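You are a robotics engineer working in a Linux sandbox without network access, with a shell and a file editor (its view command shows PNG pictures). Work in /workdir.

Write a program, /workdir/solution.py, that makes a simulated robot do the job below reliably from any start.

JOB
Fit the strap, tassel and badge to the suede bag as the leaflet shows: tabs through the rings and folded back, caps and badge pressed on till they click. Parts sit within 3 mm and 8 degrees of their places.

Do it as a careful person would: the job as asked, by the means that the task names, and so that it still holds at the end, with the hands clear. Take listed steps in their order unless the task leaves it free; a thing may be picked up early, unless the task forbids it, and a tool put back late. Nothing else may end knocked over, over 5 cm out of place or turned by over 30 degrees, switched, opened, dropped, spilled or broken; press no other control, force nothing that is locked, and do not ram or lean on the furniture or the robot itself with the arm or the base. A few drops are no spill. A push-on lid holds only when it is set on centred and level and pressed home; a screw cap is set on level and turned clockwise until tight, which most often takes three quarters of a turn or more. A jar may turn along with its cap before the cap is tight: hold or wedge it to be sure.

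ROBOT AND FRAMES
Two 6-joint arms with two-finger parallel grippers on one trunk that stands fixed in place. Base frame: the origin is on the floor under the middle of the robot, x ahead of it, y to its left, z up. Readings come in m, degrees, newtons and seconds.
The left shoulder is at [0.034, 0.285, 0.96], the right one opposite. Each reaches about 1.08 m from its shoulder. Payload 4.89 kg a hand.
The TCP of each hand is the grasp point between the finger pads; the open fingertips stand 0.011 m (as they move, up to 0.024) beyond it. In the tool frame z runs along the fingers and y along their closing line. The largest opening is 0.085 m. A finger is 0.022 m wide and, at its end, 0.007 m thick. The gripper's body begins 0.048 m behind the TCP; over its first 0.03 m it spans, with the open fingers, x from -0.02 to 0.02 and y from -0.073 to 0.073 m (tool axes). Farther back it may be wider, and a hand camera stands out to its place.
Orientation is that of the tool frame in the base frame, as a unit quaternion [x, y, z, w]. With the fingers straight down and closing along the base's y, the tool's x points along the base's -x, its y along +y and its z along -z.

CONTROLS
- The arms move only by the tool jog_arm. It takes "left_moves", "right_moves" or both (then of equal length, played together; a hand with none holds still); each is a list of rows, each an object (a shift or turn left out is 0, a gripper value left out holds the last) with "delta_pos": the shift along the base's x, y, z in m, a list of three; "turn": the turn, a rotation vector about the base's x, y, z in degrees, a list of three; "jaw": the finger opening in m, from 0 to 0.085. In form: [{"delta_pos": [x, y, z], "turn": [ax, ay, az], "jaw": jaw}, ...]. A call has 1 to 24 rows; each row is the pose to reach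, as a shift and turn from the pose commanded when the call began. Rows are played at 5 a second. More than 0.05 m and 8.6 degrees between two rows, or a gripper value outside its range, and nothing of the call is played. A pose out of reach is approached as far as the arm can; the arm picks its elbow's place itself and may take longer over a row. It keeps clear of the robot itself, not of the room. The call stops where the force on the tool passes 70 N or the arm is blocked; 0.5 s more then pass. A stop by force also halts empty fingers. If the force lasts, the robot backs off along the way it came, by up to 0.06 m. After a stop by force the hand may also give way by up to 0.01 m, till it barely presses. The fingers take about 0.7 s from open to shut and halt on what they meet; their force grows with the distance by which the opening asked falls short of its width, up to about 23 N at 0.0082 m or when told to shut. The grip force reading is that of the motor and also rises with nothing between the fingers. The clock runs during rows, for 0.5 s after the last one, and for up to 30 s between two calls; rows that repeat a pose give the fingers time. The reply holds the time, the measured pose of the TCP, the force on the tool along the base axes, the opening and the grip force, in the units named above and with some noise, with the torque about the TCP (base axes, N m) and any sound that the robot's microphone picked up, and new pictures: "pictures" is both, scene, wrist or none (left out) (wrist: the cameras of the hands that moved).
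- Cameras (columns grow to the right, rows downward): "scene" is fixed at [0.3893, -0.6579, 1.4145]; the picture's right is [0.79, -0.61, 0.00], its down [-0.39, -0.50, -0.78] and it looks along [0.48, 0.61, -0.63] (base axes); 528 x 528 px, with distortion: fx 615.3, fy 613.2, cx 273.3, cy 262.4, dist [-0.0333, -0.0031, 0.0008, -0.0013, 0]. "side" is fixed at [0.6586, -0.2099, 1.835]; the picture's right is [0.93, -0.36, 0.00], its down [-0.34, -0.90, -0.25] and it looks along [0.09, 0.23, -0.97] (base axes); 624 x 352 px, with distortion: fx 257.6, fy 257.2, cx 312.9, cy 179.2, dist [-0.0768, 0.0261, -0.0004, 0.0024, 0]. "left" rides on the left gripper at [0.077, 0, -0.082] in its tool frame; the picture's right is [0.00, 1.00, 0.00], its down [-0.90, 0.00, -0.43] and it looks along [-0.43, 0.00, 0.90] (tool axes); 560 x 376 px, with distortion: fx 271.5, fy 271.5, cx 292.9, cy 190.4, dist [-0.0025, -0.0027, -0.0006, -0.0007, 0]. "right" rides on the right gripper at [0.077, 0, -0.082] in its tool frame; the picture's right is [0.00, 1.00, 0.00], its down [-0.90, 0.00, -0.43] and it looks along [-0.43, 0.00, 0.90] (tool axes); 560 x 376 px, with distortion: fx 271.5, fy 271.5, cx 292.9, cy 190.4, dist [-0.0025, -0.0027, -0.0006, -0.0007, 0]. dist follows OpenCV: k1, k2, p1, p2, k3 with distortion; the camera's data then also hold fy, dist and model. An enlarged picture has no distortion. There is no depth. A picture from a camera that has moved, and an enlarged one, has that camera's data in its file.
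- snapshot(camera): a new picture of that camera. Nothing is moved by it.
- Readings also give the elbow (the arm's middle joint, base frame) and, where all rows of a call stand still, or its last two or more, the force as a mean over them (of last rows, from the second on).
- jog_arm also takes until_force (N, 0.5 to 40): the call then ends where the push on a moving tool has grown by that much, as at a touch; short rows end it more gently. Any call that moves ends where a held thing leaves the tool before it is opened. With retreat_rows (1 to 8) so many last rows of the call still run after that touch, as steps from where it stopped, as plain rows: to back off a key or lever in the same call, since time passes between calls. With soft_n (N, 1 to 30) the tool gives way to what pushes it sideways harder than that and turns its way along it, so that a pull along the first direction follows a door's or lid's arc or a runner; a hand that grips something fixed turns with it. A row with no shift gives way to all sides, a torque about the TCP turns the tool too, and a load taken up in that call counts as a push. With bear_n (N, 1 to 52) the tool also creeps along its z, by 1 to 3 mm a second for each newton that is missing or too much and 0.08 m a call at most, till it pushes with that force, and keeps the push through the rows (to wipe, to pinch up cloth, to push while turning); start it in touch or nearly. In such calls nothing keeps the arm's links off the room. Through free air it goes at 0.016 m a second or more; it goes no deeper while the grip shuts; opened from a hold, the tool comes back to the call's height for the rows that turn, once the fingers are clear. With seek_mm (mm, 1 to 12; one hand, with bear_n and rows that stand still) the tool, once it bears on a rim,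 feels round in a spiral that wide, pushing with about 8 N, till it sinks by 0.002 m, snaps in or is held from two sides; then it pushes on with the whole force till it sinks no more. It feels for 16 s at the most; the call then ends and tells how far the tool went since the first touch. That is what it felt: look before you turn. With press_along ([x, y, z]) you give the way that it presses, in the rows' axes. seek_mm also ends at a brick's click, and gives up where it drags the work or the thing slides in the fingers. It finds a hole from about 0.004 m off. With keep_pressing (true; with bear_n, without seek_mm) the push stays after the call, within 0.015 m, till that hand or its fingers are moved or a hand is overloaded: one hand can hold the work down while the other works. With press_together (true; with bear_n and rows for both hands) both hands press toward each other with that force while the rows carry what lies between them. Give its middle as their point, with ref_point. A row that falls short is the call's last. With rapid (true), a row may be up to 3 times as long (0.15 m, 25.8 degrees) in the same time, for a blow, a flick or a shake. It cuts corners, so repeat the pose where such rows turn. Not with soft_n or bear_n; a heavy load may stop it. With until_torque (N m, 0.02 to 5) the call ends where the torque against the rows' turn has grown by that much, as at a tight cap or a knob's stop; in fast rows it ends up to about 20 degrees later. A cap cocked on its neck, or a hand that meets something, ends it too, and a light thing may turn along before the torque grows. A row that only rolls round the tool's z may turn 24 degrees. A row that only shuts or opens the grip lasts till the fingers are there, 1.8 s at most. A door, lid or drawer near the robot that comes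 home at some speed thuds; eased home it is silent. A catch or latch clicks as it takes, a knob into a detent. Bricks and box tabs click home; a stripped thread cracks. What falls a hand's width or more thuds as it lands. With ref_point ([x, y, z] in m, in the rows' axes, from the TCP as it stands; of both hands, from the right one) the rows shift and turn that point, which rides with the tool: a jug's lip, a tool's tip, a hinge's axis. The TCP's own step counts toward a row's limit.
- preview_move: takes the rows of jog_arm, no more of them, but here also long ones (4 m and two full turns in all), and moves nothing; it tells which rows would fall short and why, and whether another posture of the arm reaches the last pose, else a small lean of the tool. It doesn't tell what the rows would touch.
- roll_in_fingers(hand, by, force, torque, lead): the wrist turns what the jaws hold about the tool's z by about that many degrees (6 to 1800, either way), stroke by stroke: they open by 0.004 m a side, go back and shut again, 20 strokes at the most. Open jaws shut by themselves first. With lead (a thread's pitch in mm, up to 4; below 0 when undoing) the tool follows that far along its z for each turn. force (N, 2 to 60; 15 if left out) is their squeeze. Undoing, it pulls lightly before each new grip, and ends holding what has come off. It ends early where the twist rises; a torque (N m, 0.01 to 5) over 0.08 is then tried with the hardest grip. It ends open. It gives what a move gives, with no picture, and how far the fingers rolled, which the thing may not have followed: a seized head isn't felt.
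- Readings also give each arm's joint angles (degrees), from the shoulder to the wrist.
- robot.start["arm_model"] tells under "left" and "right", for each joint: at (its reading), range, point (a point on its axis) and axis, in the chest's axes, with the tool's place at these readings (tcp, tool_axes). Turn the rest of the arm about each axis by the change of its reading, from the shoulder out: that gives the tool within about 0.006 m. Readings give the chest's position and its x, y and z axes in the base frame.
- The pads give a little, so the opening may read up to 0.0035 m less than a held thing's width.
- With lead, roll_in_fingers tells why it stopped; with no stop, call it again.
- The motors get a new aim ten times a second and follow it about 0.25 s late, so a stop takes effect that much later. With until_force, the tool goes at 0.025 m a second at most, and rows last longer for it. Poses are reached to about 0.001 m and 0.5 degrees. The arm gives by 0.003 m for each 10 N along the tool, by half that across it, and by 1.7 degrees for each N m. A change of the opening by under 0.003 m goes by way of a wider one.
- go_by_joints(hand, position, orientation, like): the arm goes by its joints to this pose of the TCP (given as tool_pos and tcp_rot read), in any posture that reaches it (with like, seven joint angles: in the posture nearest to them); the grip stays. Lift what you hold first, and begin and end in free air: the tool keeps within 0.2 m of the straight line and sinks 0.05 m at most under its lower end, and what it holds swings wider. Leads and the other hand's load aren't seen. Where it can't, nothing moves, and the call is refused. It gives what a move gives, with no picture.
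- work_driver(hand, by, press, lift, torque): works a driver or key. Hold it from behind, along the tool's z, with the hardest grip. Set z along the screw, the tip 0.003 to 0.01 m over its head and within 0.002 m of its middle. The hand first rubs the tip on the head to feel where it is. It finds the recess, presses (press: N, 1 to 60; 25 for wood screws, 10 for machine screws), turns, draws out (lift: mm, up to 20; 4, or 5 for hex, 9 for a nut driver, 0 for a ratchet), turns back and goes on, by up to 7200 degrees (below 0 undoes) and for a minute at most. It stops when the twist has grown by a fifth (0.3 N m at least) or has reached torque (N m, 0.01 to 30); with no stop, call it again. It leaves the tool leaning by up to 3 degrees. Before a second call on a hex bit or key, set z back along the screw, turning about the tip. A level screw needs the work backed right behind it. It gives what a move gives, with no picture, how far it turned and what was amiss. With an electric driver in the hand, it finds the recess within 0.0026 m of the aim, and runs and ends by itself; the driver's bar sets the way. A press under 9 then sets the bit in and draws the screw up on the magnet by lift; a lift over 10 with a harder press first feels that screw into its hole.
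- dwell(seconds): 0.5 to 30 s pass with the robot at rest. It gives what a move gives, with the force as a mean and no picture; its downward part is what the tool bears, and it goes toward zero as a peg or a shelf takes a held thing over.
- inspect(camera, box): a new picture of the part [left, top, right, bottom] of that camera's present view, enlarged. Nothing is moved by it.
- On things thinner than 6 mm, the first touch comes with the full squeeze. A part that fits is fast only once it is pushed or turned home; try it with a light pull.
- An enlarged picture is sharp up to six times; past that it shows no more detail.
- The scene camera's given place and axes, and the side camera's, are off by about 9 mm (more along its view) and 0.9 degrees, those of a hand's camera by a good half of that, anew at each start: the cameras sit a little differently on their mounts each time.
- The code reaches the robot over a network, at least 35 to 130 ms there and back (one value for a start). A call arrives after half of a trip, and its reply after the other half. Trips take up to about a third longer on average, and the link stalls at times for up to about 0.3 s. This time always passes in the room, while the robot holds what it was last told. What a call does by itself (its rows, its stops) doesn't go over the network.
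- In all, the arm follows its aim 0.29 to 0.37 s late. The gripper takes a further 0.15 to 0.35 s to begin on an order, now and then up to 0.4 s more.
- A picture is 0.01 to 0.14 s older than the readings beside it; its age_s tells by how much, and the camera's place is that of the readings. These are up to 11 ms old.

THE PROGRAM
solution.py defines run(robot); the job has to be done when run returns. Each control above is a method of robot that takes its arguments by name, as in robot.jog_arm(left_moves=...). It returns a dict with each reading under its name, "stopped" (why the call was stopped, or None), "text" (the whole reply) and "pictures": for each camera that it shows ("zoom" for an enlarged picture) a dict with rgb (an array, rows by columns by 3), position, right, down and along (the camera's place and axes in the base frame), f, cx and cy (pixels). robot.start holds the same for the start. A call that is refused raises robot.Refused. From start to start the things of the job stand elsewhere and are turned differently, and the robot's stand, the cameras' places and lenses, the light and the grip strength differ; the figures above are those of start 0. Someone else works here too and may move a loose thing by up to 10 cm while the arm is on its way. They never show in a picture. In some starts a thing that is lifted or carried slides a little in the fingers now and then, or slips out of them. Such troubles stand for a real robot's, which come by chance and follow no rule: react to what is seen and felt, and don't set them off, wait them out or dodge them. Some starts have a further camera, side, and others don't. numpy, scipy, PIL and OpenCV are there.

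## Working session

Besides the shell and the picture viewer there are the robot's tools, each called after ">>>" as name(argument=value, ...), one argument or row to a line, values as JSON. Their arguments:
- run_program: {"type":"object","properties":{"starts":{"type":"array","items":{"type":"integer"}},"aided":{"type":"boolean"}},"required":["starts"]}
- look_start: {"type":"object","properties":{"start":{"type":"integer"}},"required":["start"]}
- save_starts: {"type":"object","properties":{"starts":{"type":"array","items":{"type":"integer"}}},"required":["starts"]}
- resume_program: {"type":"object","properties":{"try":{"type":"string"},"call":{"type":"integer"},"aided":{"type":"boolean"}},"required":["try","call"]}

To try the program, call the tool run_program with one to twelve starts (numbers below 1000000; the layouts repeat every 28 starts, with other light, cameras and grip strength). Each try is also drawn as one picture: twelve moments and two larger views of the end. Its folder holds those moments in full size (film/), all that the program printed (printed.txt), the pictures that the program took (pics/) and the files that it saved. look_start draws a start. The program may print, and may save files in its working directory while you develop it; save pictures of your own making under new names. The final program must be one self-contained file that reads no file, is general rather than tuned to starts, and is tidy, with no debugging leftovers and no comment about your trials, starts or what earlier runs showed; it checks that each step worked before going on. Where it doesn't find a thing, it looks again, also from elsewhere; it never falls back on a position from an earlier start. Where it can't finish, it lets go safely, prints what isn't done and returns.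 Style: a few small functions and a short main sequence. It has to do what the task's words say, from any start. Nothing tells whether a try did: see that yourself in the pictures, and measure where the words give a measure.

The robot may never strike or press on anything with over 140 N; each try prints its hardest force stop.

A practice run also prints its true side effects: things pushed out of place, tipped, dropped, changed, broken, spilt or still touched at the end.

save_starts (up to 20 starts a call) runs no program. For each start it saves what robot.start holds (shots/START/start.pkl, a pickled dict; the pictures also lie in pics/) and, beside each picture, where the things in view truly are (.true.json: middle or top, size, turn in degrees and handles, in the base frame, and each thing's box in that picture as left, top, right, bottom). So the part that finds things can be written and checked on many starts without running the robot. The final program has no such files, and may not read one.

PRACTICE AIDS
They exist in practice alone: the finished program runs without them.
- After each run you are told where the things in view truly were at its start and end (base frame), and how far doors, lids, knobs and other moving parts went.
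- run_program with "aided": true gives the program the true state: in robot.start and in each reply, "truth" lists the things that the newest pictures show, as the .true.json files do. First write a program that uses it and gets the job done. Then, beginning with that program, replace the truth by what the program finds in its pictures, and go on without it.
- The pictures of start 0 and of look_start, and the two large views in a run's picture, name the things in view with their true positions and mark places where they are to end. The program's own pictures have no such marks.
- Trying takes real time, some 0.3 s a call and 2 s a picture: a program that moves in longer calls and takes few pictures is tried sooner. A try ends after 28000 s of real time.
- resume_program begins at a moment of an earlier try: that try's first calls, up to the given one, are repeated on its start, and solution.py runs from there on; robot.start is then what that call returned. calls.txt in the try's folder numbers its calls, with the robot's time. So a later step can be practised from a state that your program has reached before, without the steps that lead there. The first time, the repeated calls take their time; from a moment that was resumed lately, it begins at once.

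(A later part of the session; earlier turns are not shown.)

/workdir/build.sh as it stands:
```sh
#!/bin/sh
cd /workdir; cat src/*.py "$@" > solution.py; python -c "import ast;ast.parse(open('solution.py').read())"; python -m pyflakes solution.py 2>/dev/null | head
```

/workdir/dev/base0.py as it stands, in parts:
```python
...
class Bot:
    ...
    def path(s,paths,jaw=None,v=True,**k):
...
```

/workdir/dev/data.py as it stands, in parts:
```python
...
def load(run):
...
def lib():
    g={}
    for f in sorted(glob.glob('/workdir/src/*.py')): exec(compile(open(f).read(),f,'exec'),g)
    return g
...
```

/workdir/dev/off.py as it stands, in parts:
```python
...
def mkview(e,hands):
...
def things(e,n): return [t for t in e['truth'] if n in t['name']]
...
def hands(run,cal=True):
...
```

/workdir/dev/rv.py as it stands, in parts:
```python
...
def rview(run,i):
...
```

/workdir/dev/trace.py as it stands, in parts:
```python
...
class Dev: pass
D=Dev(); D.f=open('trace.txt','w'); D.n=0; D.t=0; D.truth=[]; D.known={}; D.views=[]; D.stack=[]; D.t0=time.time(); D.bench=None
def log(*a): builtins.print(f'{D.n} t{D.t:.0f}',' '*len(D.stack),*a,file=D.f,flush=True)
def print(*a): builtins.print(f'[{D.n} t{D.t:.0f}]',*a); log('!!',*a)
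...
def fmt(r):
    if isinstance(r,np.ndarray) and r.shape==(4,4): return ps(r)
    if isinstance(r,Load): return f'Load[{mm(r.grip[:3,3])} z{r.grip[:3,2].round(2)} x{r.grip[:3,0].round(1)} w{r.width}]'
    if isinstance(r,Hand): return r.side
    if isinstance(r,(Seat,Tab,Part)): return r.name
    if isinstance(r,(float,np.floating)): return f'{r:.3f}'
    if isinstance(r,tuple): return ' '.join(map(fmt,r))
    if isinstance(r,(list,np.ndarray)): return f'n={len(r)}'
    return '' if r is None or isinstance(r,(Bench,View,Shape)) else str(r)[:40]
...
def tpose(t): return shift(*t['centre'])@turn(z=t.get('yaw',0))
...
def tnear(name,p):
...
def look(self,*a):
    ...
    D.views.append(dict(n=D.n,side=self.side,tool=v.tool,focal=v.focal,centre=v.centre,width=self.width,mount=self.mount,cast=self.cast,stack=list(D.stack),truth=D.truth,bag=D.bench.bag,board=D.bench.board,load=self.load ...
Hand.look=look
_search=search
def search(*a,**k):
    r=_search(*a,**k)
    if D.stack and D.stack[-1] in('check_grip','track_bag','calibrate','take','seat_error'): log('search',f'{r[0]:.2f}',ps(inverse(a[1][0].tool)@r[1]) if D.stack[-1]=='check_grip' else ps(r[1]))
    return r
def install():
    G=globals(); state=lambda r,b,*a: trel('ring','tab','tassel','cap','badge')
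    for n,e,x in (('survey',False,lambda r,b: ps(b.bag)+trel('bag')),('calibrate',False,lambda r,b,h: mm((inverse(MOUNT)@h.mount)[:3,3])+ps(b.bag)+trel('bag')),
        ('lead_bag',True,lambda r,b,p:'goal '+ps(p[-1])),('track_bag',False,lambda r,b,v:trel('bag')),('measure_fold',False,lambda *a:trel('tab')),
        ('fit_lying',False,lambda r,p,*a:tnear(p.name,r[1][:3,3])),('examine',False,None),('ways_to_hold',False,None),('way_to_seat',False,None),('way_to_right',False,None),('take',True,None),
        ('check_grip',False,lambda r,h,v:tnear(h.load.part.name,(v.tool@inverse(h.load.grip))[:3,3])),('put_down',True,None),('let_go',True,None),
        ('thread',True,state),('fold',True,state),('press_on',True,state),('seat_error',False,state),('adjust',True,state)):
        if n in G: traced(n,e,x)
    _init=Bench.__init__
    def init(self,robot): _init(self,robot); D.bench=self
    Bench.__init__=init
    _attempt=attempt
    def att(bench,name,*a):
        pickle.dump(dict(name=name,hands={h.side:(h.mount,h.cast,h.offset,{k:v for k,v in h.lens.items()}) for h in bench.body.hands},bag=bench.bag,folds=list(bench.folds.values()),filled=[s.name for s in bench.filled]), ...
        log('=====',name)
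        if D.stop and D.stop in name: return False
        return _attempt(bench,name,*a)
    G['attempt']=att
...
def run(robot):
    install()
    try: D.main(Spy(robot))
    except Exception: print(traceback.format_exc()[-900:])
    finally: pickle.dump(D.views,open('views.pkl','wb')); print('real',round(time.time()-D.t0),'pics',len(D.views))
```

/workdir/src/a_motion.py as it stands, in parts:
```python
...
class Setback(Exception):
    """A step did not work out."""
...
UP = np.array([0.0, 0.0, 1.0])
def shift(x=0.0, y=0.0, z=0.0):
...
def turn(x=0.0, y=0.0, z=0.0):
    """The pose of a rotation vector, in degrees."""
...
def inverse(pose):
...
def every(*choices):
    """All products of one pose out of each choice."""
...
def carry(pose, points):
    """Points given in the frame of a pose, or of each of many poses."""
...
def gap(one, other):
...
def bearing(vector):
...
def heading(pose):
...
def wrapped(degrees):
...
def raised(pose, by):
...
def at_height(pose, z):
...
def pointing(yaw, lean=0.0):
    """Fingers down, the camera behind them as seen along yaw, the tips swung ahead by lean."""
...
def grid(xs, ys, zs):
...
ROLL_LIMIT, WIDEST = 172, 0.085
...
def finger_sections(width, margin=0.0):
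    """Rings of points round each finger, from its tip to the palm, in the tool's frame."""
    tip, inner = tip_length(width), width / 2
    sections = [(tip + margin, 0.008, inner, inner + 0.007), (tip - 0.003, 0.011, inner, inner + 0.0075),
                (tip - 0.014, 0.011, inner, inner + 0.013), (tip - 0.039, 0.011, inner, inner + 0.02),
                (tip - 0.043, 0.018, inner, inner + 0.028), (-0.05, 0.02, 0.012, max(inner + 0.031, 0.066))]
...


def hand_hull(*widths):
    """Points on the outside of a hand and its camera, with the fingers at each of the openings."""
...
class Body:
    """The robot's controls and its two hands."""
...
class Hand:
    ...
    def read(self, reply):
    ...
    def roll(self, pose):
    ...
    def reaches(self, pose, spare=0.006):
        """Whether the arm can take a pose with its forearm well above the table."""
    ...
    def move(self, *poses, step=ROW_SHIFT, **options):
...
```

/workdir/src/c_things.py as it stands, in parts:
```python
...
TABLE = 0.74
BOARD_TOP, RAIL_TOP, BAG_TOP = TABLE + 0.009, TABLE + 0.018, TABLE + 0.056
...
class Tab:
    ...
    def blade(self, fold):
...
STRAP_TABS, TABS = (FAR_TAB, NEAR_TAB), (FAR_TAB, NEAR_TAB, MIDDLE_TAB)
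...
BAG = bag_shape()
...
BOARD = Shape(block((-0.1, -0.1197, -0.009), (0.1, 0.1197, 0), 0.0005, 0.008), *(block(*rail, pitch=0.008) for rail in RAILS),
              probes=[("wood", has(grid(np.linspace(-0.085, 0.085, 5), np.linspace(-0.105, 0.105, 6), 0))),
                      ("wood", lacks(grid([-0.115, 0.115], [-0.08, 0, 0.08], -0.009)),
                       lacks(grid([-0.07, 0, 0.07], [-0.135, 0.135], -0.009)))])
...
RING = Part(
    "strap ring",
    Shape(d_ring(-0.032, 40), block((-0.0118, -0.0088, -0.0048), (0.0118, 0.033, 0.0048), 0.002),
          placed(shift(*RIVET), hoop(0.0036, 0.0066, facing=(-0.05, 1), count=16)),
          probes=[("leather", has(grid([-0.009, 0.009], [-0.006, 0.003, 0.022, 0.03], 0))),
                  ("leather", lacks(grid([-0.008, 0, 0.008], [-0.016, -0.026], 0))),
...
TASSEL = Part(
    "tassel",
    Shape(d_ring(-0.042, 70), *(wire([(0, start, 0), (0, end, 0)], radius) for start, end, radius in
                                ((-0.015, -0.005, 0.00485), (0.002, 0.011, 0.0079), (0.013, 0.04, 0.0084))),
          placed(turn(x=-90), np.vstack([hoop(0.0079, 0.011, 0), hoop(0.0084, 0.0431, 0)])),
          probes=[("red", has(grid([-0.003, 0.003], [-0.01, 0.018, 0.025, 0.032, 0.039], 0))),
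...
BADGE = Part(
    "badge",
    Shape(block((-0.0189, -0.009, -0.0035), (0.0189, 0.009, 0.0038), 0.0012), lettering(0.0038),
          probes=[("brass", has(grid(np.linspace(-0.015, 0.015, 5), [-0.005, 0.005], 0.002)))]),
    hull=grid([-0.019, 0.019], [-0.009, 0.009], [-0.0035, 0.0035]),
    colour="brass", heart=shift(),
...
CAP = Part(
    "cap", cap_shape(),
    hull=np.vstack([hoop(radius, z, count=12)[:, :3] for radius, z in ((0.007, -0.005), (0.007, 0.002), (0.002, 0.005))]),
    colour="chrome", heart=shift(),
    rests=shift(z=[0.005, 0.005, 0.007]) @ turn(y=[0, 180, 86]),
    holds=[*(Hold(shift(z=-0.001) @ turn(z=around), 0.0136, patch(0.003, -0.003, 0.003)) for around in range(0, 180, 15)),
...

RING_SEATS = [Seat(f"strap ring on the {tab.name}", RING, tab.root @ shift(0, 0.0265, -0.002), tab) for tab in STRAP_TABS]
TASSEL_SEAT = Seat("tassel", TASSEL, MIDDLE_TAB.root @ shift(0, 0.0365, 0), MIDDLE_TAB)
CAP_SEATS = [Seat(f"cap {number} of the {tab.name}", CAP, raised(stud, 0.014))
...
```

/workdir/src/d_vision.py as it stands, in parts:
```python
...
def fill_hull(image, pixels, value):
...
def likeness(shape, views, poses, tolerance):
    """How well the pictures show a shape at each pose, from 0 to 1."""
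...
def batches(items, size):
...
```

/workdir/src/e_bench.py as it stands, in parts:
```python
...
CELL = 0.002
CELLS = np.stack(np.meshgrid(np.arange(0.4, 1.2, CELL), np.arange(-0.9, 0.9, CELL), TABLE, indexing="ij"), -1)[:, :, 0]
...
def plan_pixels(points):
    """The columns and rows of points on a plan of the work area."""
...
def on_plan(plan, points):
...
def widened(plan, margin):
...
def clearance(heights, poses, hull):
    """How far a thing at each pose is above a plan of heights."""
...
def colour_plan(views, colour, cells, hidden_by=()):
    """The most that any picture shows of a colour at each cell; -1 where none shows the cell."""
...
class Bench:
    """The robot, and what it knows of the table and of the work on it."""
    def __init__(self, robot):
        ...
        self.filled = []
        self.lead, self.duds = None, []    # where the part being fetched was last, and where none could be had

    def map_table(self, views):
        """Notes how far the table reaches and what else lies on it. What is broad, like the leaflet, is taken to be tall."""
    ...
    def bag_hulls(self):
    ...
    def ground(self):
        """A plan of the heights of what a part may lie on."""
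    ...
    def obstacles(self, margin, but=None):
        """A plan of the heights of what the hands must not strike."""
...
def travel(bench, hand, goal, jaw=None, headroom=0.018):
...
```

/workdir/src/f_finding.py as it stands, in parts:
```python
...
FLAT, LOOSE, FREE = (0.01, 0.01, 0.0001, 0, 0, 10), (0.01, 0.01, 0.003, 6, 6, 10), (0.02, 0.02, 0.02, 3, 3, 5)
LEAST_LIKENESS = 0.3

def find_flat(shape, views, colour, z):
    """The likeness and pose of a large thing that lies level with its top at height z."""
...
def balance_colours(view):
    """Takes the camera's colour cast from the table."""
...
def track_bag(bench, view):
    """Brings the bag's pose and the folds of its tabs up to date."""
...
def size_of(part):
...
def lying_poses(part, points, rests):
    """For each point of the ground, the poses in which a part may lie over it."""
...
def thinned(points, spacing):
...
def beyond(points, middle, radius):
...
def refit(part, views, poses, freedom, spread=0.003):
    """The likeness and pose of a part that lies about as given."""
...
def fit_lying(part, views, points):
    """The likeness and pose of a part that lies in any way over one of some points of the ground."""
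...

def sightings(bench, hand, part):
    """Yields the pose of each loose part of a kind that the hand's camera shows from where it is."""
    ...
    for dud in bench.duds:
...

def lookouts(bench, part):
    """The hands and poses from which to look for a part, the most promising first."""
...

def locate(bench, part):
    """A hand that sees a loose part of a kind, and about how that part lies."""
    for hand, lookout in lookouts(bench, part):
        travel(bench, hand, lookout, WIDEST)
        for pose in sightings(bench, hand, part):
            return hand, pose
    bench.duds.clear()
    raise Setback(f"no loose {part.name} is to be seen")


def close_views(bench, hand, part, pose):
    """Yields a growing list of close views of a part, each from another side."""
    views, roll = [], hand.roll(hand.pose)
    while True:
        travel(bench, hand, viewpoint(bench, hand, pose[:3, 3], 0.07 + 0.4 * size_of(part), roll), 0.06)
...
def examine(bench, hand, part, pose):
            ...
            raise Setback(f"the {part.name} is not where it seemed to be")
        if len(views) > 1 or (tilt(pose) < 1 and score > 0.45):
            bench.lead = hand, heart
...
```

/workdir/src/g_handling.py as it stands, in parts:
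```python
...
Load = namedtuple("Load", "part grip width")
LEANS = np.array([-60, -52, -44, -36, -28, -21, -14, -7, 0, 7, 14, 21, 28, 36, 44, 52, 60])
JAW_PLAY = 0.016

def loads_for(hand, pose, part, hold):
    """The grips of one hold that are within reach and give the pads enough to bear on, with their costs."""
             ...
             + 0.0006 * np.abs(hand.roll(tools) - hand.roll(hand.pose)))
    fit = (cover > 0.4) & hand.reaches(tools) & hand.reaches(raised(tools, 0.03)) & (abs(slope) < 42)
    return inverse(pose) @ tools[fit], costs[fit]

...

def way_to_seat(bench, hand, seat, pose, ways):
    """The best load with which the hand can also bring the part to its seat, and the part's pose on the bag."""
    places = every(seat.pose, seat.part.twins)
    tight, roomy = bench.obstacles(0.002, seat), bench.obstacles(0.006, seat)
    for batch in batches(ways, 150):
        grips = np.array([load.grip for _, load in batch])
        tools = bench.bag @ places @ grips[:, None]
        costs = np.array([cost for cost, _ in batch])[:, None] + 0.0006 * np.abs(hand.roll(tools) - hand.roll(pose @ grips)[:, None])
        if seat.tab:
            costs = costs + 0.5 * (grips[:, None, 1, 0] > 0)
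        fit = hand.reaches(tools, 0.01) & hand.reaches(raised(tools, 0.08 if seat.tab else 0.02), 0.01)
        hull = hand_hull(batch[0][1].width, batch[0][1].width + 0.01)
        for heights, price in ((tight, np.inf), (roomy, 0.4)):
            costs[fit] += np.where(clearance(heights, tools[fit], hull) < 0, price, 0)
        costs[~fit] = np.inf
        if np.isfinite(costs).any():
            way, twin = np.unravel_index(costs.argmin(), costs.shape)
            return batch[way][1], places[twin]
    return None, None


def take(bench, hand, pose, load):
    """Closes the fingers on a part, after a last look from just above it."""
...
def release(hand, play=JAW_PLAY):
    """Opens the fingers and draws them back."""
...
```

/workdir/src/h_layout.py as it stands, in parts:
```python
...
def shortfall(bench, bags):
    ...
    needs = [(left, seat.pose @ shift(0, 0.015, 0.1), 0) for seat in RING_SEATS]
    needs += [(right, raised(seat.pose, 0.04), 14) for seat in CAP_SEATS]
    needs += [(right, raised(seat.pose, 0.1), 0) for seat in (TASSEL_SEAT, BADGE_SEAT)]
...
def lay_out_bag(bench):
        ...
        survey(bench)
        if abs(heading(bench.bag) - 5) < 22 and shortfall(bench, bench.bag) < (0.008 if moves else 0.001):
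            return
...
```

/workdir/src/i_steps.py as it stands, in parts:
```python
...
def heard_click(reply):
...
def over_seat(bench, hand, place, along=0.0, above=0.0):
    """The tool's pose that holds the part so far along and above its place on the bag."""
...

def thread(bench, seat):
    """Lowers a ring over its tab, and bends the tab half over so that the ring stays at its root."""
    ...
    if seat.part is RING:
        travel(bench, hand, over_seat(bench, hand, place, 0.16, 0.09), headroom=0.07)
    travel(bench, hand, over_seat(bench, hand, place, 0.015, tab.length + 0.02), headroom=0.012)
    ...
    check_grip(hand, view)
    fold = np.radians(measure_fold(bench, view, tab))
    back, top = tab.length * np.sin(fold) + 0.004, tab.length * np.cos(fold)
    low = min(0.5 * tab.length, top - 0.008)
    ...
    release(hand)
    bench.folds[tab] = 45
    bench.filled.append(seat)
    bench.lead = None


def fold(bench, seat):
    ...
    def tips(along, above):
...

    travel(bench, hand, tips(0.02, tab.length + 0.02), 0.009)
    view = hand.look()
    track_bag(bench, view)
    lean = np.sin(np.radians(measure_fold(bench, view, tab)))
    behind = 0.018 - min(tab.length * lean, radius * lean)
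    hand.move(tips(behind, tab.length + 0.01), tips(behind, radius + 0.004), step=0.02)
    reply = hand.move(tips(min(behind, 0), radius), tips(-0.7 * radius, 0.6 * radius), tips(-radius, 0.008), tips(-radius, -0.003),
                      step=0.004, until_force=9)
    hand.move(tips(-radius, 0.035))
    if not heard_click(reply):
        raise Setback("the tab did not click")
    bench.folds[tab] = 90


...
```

View /workdir/v/a.png

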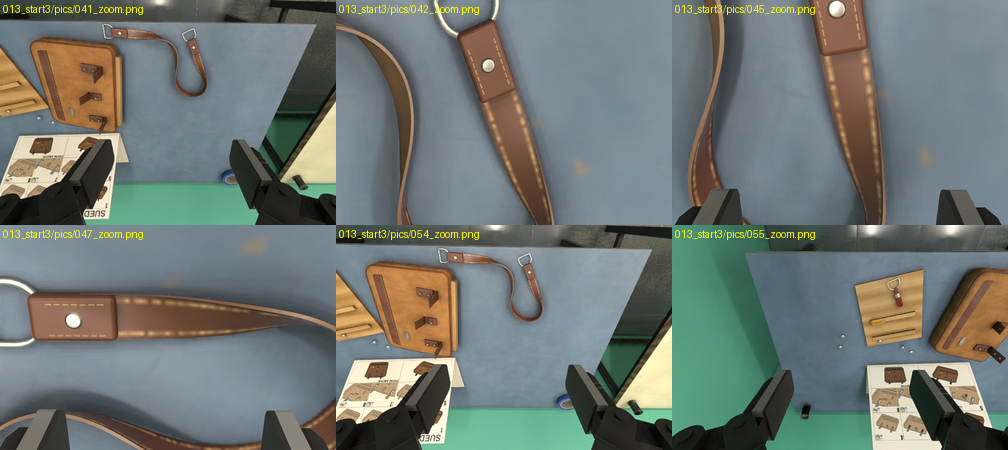

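```bash
cd /workdir && cat > dev/ed.py <<'EOF'
import glob
def sub(old,new,count=1,files=None):
    hits=[f for f in (files or glob.glob('/workdir/src/*.py')+['/workdir/dev/trace.py']) if old in open(f).read()]
    assert len(hits)==1,(hits,old)
    s=open(hits[0]).read(); assert count==0 or s.count(old)==count,(s.count(old),old)
    open(hits[0],'w').write(s.replace(old,new))
def fn(name,new):
    """replace a top-level def/class (or delete with '')"""
    import re
    hits=[]
    for f in glob.glob('/workdir/src/*.py'):
        s=open(f).read(); m=re.search(r'^(def|class) '+name+r'\b.*\n(?:(?: .*)?\n)*',s+'\n',re.M)
        if m: hits.append((f,s,m))
    assert len(hits)==1,(name,len(hits))
    f,s,m=hits[0]; rest=s[m.end():]; new=new.strip('\n')
    out=s[:m.start()]+(new+'\n\n\n' if new else '')+rest
    open(f,'w').write(out.rstrip('\n')+'\n')
EOF
git init -q . 2>/dev/null; printf 'runs\nshots\nv\npics\nstart0\n__pycache__\n*.pkl\n' > .gitignore; git add -A >/dev/null 2>&1; git -c user.name=a -c user.email=a@b commit -qm draft 2>&1 | tail -1
cd dev && python - <<'EOF'
from ed import *
sub("""[(tip + margin, 0.008, inner, inner + 0.007), (tip - 0.003, 0.011, inner, inner + 0.0075),""","""[(tip + margin, 0.011, inner, inner + 0.007), (tip - 0.003, 0.011, inner, inner + 0.0075),""")
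fn('measure_fold','''
def measure_fold(bench, view, tab, most=90):
    folds = np.arange(-28, most + 1, 1.0)
    bench.folds[tab] = folds[np.argmax(likeness(tab.shape, [view], bench.bag @ tab.blade(folds), 0.0005))]
    return bench.folds[tab]
''')
sub("measure_fold(bench, view, tab))\n    back","measure_fold(bench, view, tab, 50))\n    back")
fn('spots','''
def passing_through(plan):
    """How much of what a plan shows runs on to both sides of each cell, as a strap does but at its ends."""
    offsets = CELL * np.mgrid[-22:23, -22:23]
    radius = np.hypot(*offsets) + 1e-9
    band = 1.0 * (np.abs(radius - 0.037) < 0.007)
    total, *lopsided = (cv2.filter2D(plan, -1, kernel) for kernel in (band, *(band * offsets / radius)))
    return total - np.hypot(*lopsided)


def spots(bench, view, part):
    """Points of the ground where a picture may show a loose part, the likeliest first."""
    cells = np.dstack([CELLS[..., :2], bench.ground()])
    on_bag = cells[..., 2] > RAIL_TOP + 0.01
    plans = [colour_plan([view], part.colour, cells + 0.007 * UP, hulls) for hulls in ([], bench.bag_hulls())]
    plan = cv2.GaussianBlur(np.where(on_bag, *plans).clip(0), (0, 0), 1.7)
    plan -= cv2.morphologyEx(plan, cv2.MORPH_OPEN, np.ones((17, 17)))
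    plan *= bench.table & (bench.tall < TABLE + 0.01) & (CELLS[..., 0] < 1.1)
    if part is CAP:
        plan *= widened(colour_plan([view], "red", cells + 0.007 * UP), 0.008) < 0.5
    for seat in bench.filled:
        fill_hull(plan, plan_pixels(carry(bench.bag @ seat.pose, 1.4 * seat.part.hull)), 0)
    ridge = (plan > 0.12) & (plan > 0.9 * widened(plan, 0.006))
    if part is RING:
        plan /= 1 + (passing_through(plan * (plan > 0.08) * ~on_bag) / 8).clip(0, 4)
    points = thinned(cells[ridge][np.argsort(-plan[ridge])], 0.007)[:240]
    if not len(points):
        return points
    scores = likeness(part.shape, [view], lying_poses(part, points, part.rests), 0.002).reshape(len(points), -1).max(1)
    return points[np.argsort(-scores * np.sqrt(on_plan(plan, points)) / (1 + on_plan(on_bag, points)))]
''')
EOF
cat /tmp/t.py
```

```text
bash: line 110: git: command not found
import sys; sys.path.insert(0,'dev')
from off import *
def err(P,T): return ((P-T)[:2,3]*1000).round(1).tolist(),round(wrapped(heading(P)-heading(T)),1)
ims=[]
for s in S12:
    r=f'012_start{s}'; L=load(r); H=hands(r,s not in(10,13)); V=[mkview(e,H) for e in L if e['tag']=='survey1']
    for v in V: balance_colours(v)
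    t=time.time(); sc,P=find_flat(BAG,V,'suede',BAG_TOP); t1=time.time(); sb,Q=find_flat(BOARD,V,'wood',BOARD_TOP)
    print(s,H['left'].cast,'bag',round(sc,2),*err(P,tbag(V[0].e)),'board',round(sb,2),*err(Q,tpose(things([e for e in L if things(e,'board')][0],'board')[0])),round(t1-t,2),round(time.time()-t1,2))
    b=Bench.__new__(Bench); b.bag=P; b.board=Q; b.table=np.zeros(CELLS.shape[:2],bool); b.folds=dict.fromkeys(TABS,0.); b.filled=[]
    t=time.time(); b.map_table(V); h=b.obstacles(0.002)
    im=np.dstack([np.uint8(((h-TABLE)*2500).clip(0,255)),b.clutter*np.uint8(255),b.table*np.uint8(120)])
    for part,side in((RING,'left'),(CAP,'right'),(TASSEL,'right'),(BADGE,'right')):
        pts=spots(b,V[side=='left'],part); W=[mkview(e,H) for e in L if e['tag']=='tile' and e['args']['camera']==side]; t=time.time()
        for p in pts: cv2.circle(im,tuple(plan_pixels(p).astype(int)),1,{'leather':(255,0,255),'chrome':(255,255,255),'red':(255,0,0),'brass':(255,255,0)}[part.colour],-1)
        if s in(10,13): continue
        T={tuple(t['centre']):t for v in W for t in things(v.e,part.name)}; o=[len(pts)]
        for i in range({'leather':3,'chrome':7}.get(part.colour,1)):
            if not len(pts): break
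            sc,F=fit_lying(part,W,pts[np.linalg.norm(pts-pts[0],axis=1)<.4*size_of(part)]); pts=beyond(beyond(pts,pts[0],0.005+.25*size_of(part)),(F@part.heart)[:3,3],0.01+.25*size_of(part))
            tt=min(T.values(),key=lambda t:np.linalg.norm(t['centre']-F[:3,3])); o.append(f"{sc:.2f}:{np.linalg.norm(tt['centre']-F[:3,3])*1000:.0f}mm t{tilt(F):.0f}/{tt['tilt']}")
        print('   ',part.name,*o,round(time.time()-t,2),sep=' | ')
    for e in L:
        if isinstance(e['tag'],tuple):
            part=[p for p in (RING,CAP,TASSEL,BADGE) if p.name in e['tag'][0]][0]; c=np.array(e['tag'][1]); v=mkview(e,H)
            if s in (10,13) or not things(e,part.name): continue
            tt=min(things(e,part.name),key=lambda t:np.linalg.norm(t['centre']-c)); p=(tpose(tt)@part.heart)[:3,3]+grid([-.004,.004],[-.004,.004],0); p[:,2]=on_plan(b.ground(),p)
            sc,F=fit_lying(part,[v],p); print(f" {part.name[-4:]} {sc:.2f}:{np.linalg.norm(tt['centre']-F[:3,3])*1000:.0f}mm t{tilt(F):.0f}/{tt['tilt']}"+(f" y{wrapped(heading(F)-tt['yaw']):.0f}" if part is not CAP else ''),end=';')
    print(); ims.append(im)
mont(ims,'v/a.png',2,1)
```

```bash
cd /workdir && rm -f .gitignore; cat > /tmp/t5.py <<'EOF'
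import sys; sys.path.insert(0,'dev')
from rv import *
def bench_of(V):
    sc,P=find_flat(BAG,V,'suede',BAG_TOP); sb,Q=find_flat(BOARD,V,'wood',BOARD_TOP)
    b=Bench.__new__(Bench); b.bag=P; b.board=Q; b.table=np.zeros(CELLS.shape[:2],bool); b.folds=dict.fromkeys(TABS,0.); b.filled=[]; b.map_table(V); return b
sets=[]
for s in S12:
    r=f'012_start{s}'; L=load(r); H=hands(r,s not in(10,13)); V=[mkview(e,H) for e in L if e['tag']=='survey1']
    for v in V: balance_colours(v)
    sets.append((s,{v.hand.side:v for v in V}))
for s,i in ((3,11),(5,14),(8,11)): sets.append((s,{'left':rview(f'013_start{s}',i),'right':rview(f'013_start{s}',i+1)}))
for s,V in sets:
    b=bench_of(list(V.values())); o=[]
    for part,side in((RING,'left'),(CAP,'right'),(TASSEL,'right'),(BADGE,'right')):
        v=V[side]; pts=spots(b,v,part); T=[(tpose(t)@part.heart)[:3,3] for w in V.values() for t in things(w.e,part.name)]; d=[]
        for i in range(6 if part in (RING,CAP) else 2):
            if not len(pts) or not T: break
            d.append(int(1000*min(np.linalg.norm((t-pts[0])[:2]) for t in T))); pts=beyond(pts,pts[0],0.01+.25*size_of(part))
        o.append(f'{part.name[-4:]} {d}')
    print(s,*o)
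EOF
sed -i 's/part in (RING,CAP)/part.name in (RING.name,CAP.name)/' /tmp/t5.py; python /tmp/t5.py
```

```text
0 ring [5, 3, 312, 74, 168, 183] cap [1, 0, 2, 91, 3, 90] ssel [0, 34] adge [3]
2 ring [6, 8, 169, 305, 90, 170] cap [1, 3, 118, 0, 1, 0] ssel [0, 37] adge [1]
4 ring [28, 3, 87, 292, 333, 387] cap [0, 2, 1, 3, 172, 0] ssel [1, 38] adge [2, 75]
7 ring [7, 148, 6, 254, 253, 48] cap [1, 1, 0, 52, 1, 1] ssel [2] adge [3, 99]
9 ring [23, 6, 258, 46, 293, 198] cap [128, 0, 1, 3, 1, 0] ssel [4, 39] adge [3, 98]
10 ring [15, 7, 183, 170, 204, 88] cap [7, 2, 5, 5, 233, 3] ssel [5] adge [1]
12 ring [6, 7, 33, 93, 181, 228] cap [0, 1, 1, 1, 132, 103] ssel [0, 34] adge [3]
13 ring [4, 15, 218, 91, 57, 217] cap [67, 7, 3, 6, 7, 91] ssel [7, 32] adge [11, 10]
3 ring [6, 5, 118, 125, 93, 77] cap [175, 3, 5, 0, 1, 0] ssel [1, 36] adge [1, 88]
5 ring [5, 9, 181, 248, 273, 137] cap [2, 2, 2, 0, 2, 181] ssel [2] adge [1, 91]
8 ring [4, 5, 84, 117, 322, 208] cap [4, 1, 80, 3, 3, 4] ssel [1] adge [5, 105]
```

```bash
cd /workdir && mkdir -p bak && cp -r src bak/src1 && cd dev && python - <<'EOF'
from ed import *
sub("LEAST_LIKENESS = 0.3","LEAST_LIKENESS, SURE_LIKENESS = 0.3, 0.44")
fn('sightings','''
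def sightings(bench, hand, part, wanted):
    """The poses of so many loose parts of a kind as the hand's camera shows from where it is."""
    points, fits = spots(bench, hand.look(), part), []
    for dud in bench.duds:
        points = beyond(points, dud, 0.012)
    for rank in range(6):
        if not len(points) or sum(score > SURE_LIKENESS * 0.85 ** rank for score, _ in fits) >= wanted:
            break
        near = points[np.linalg.norm(points - points[0], axis=1) < 0.45 * size_of(part)]
        score, pose = fit_lying(part, [hand.look(points[0], 0.03 + 1.5 * size_of(part))], near)
        points = beyond(points, points[0], 0.005 + 0.25 * size_of(part))
        if score > 0.8 * LEAST_LIKENESS and all(gap(pose, other) > 0.3 * size_of(part) for _, other in fits):
            points = beyond(points, (pose @ part.heart)[:3, 3], 0.01 + 0.25 * size_of(part))
            fits.append((score * 0.85 ** rank, pose))
    return [pose for _, pose in sorted(fits, key=lambda fit: -fit[0])[:wanted]]
''')
fn('locate','''
def locate(bench, part):
    """A hand that sees a loose part of a kind, and about how that part lies. Of two rings, the farther one goes first."""
    for hand, lookout in lookouts(bench, part):
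        travel(bench, hand, lookout, WIDEST)
        poses = sightings(bench, hand, part, 2 if part is RING and not bench.filled else 1)
        poses.sort(key=lambda pose: -(inverse(bench.bag) @ pose)[0, 3])
        if len(poses) > 1:
            bench.other_end = poses[1][:3, 3]
        if poses:
            return hand, poses[0]
    bench.duds.clear()
    raise Setback(f"no loose {part.name} is to be seen")
''')
sub("score > 0.45)","score > SURE_LIKENESS)")
sub("""        self.lead, self.duds = None, []    # where the part being fetched was last, and where none could be had
""","""        self.lead, self.duds = None, []    # where the part being fetched was last, and where none could be had
        self.other_end = None              # of the strap, while a ring is fetched
""")
fn('ways_to_hold','''
def crowding(plans, tools, hull):
    """A price for how near the hand comes to obstacles at each pose."""
    prices, near = np.zeros(len(tools)), np.ones(len(tools), bool)
    for heights, price in plans:
        near[near] = clearance(heights, tools[near], hull) < 0.0005
        prices[near] = price
    return prices


def priced_plans(bench, but):
    """Plans of the obstacles with ever less margin, each with the price of touching it."""
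    plans = [(bench.obstacles(margin, but), price) for margin, price in ((0.006, 0.25), (0.004, 0.5), (0.002, 1.5), (0, 3))]
    return [*plans, (-widened(-plans[-1][0], CELL), np.inf)]


def ways_to_hold(bench, hand, part, pose, but=None):
    """The costs and loads of the ways in which a hand can take a part as it lies, the best first."""
    plans, ways = priced_plans(bench, but), []
    for hold in part.holds:
        grips, costs = loads_for(hand, pose, part, hold)
        costs += crowding(plans, pose @ grips, hand_hull(hold.width, hold.width + JAW_PLAY))
        ways += [(cost, Load(part, grip, hold.width)) for cost, grip in zip(costs, grips) if cost < np.inf]
    return sorted(ways, key=lambda way: way[0])


def strap_turn(bench, pose, seat):
    """How far a ring is to turn on the way to its seat, so that it winds no loop into the strap."""
    way = np.array([pose, bench.bag @ seat.pose @ shift(y=RUN_UP), bench.bag @ seat.pose])
    if bench.other_end is None:
        return wrapped(heading(way[-1]) - heading(pose))
    chords = np.unwrap(bearing(bench.other_end - way[:, :3, 3]), period=360)
    headings = chords + wrapped(bearing(way[:, :3, 1]) - chords)
    return headings[-1] - headings[0]
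''')
sub("""    fit = (cover > 0.4) & hand.reaches(tools) & hand.reaches(raised(tools, 0.03)) & (abs(slope) < 42)
""","""    above_sole = carry(tools, finger_sections(hold.width)[0][0] * (1, 0, 1))[..., 2].min(1) > carry(pose, part.hull)[:, 2].min() - 0.003
    fit = (cover > 0.4) & above_sole & hand.reaches(tools) & hand.reaches(raised(tools, 0.03)) & (abs(slope) < 42)
""")
sub("JAW_PLAY = 0.016","JAW_PLAY, RUN_UP = 0.016, 0.16")
sub("place, 0.16, 0.09)","place, RUN_UP, 0.09)")
fn('way_to_seat','''
def way_to_seat(bench, hand, seat, pose, ways):
    """The best load with which the hand can also bring the part to its seat, and the part's pose on the bag."""
    places, plans = every(seat.pose, seat.part.twins), priced_plans(bench, seat)[:3]
    best = np.inf, None, None
    for batch in itertools.takewhile(lambda batch: batch[0][0] < best[0], batches(ways, 100)):
        grips, width = np.array([load.grip for _, load in batch]), max(load.width for _, load in batch)
        tools = bench.bag @ places @ grips[:, None]
        turned = hand.roll(pose @ grips)[:, None] - hand.roll(tools)
        costs = np.array([cost for cost, _ in batch])[:, None] + 0.0006 * np.abs(turned)
        if seat.tab:
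            costs += 0.8 * (grips[:, None, 1, 0] > 0)
        fit = (costs < best[0]) & hand.reaches(tools, 0.01) & hand.reaches(raised(tools, 0.08 if seat.tab else 0.02), 0.01)
        if seat.part is RING and seat not in bench.filled:
            fit &= np.abs(turned - strap_turn(bench, pose, seat)) < 180
        prices = crowding(plans, tools[fit], hand_hull(batch[0][1].width, width + 0.01))
        costs[fit] += np.where(prices < plans[-1][1], prices, np.inf)
        costs[~fit] = np.inf
        way, twin = np.unravel_index(costs.argmin(), costs.shape)
        best = min(best, (costs[way, twin], batch[way][1], places[twin]), key=lambda choice: choice[0])
    return best[1:]
''')
sub("raised(seat.pose, 0.04), 14)","raised(seat.pose, 0.04), 21)")
sub("(0.008 if moves else 0.001)","(0.011 if moves else 0.001)")
sub("tab.root @ shift(0, 0.0265, -0.002)","tab.root @ shift(0, 0.0262, -0.002)")
sub("shift(0, 0.0365, 0)","shift(0, 0.036, 0)")
sub("""    bench.folds[tab] = 45
    bench.filled.append(seat)
    bench.lead = None
""","""    bench.folds[tab], bench.lead = 45, (hand, (bench.bag @ place)[:3, 3])
    if gap(seat_error(bench, hand, seat), shift()) > 0.012:
        raise Setback(f"the {seat.part.name} did not stay on the tab")
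    bench.filled.append(seat)
    bench.lead, bench.other_end = None, (bench.bag @ place)[:3, 3]
""")
sub('''def thread(bench, seat):''','''def seat_error(bench, hand, seat):
    """Looks down on a hung part and its tab. Returns the part's pose in the frame of its seat."""
    travel(bench, hand, bench.bag @ seat.pose @ shift(0, 0.02, 0.075) @ pointing(90), 0.05)
    view = hand.look(carry(bench.bag @ seat.tab.root, (0, 0, 0)), 0.16)
    track_bag(bench, view)
    measure_fold(bench, view, seat.tab)
    bar = inverse(seat.pose) @ seat.tab.root
    swung = every(bench.bag @ seat.pose @ bar, turn(*grid([0, -10], 0, [-18, -9, 0, 9, 18]).T), inverse(bar))
    score, pose = refit(seat.part, [view], at_height(swung, BAG_TOP + seat.pose[2, 3]), LOOSE, 0.0045)
    if score < 0.6 * LEAST_LIKENESS:
        raise Setback(f"the {seat.part.name} is not on its tab")
    return inverse(bench.bag @ seat.pose) @ pose


def adjust(bench, hand, seat, slack=1.0):
    """Takes hold of a hung part and draws it to its place, till it stays there."""
    aim = seat.pose
    for number in range(4):
        error = seat_error(bench, hand, seat)
        if np.hypot(*error[:2, 3]) < 0.0017 * slack and abs(wrapped(heading(error))) < 4 * slack:
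            return
        if number:
            aim = aim @ shift(*-0.7 * error[:2, 3]) @ turn(z=-0.7 * wrapped(heading(error)))
        pose = bench.bag @ seat.pose @ error
        load = way_to_seat(bench, hand, seat, pose, ways_to_hold(bench, hand, seat.part, pose, seat))[0]
        if not load:
            break
        take(bench, hand, pose, load)
        hand.move(*[over_seat(bench, hand, aim, above=0.0005)] * 2, step=0.002, until_force=7)
        release(hand)
    raise Setback(f"the {seat.part.name} does not stay in its place")


def thread(bench, seat):''')
sub("""    travel(bench, hand, tips(0.02, tab.length + 0.02), 0.009)
    view = hand.look()
    track_bag(bench, view)
    lean = np.sin(np.radians(measure_fold(bench, view, tab)))
    behind = 0.018 - min(tab.length * lean, radius * lean)
    hand.move(tips(behind, tab.length + 0.01), tips(behind, radius + 0.004), step=0.02)
""","""    adjust(bench, hand, seat, slack=3)
    lean = np.sin(np.radians(bench.folds[tab]))
    behind = 0.018 - min(tab.length * lean, radius * lean)
    hand.move(*[tips(behind, tab.length + 0.01)] * 3, tips(behind, radius + 0.004), step=0.02, jaw=0.009)
""")
sub("""    if not heard_click(reply):
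        raise Setback("the tab did not click")
    bench.folds[tab] = 90
""","""    adjust(bench, hand, seat)
    if not heard_click(reply) and bench.folds[tab] < 84:
        raise Setback("the tab did not fold flat")
""")
# trace
sub("""            return r
        return f""","""                for h in D.bench.body.hands if D.bench else ():
                    if h.side+'_moves' in k and h.load: D.part=h.load.part.name
                    if h.side+'_moves' in k and ('put_down' in D.stack or 'adjust' in D.stack and 'seat_error' not in D.stack): log('   ',tnear(D.part,np.array(r[h.side+'_tool_pos'])))
            return r
        return f""")
sub("D.bench=None\n","D.bench=None; D.part='cap'; D.res=[]\n")
sub("Hand.look=look\n","""Hand.look=look
_play=Body.play
def play(self,routes,*a,**k):
    o={h:h.pose for h in routes}; r=_play(self,routes,*a,**k)
    for h,p in routes.items(): D.res.append((D.n,h.side,len(p),gap(o[h],p[-1]),gap(p[-2],p[-1]) if len(p)>1 else 0,(h.pose-p[-1])[:3,3],bool(r['stopped']),list(D.stack)))
    return r
Body.play=play
""")
sub("finally: pickle.dump(","finally: pickle.dump(D.res,open('res.pkl','wb')); pickle.dump(")
EOF
cd ..; echo "D.stop='press on'" > dev/x.py; ./build.sh dev/trace.py dev/x.py
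```

```text
(no output)
```

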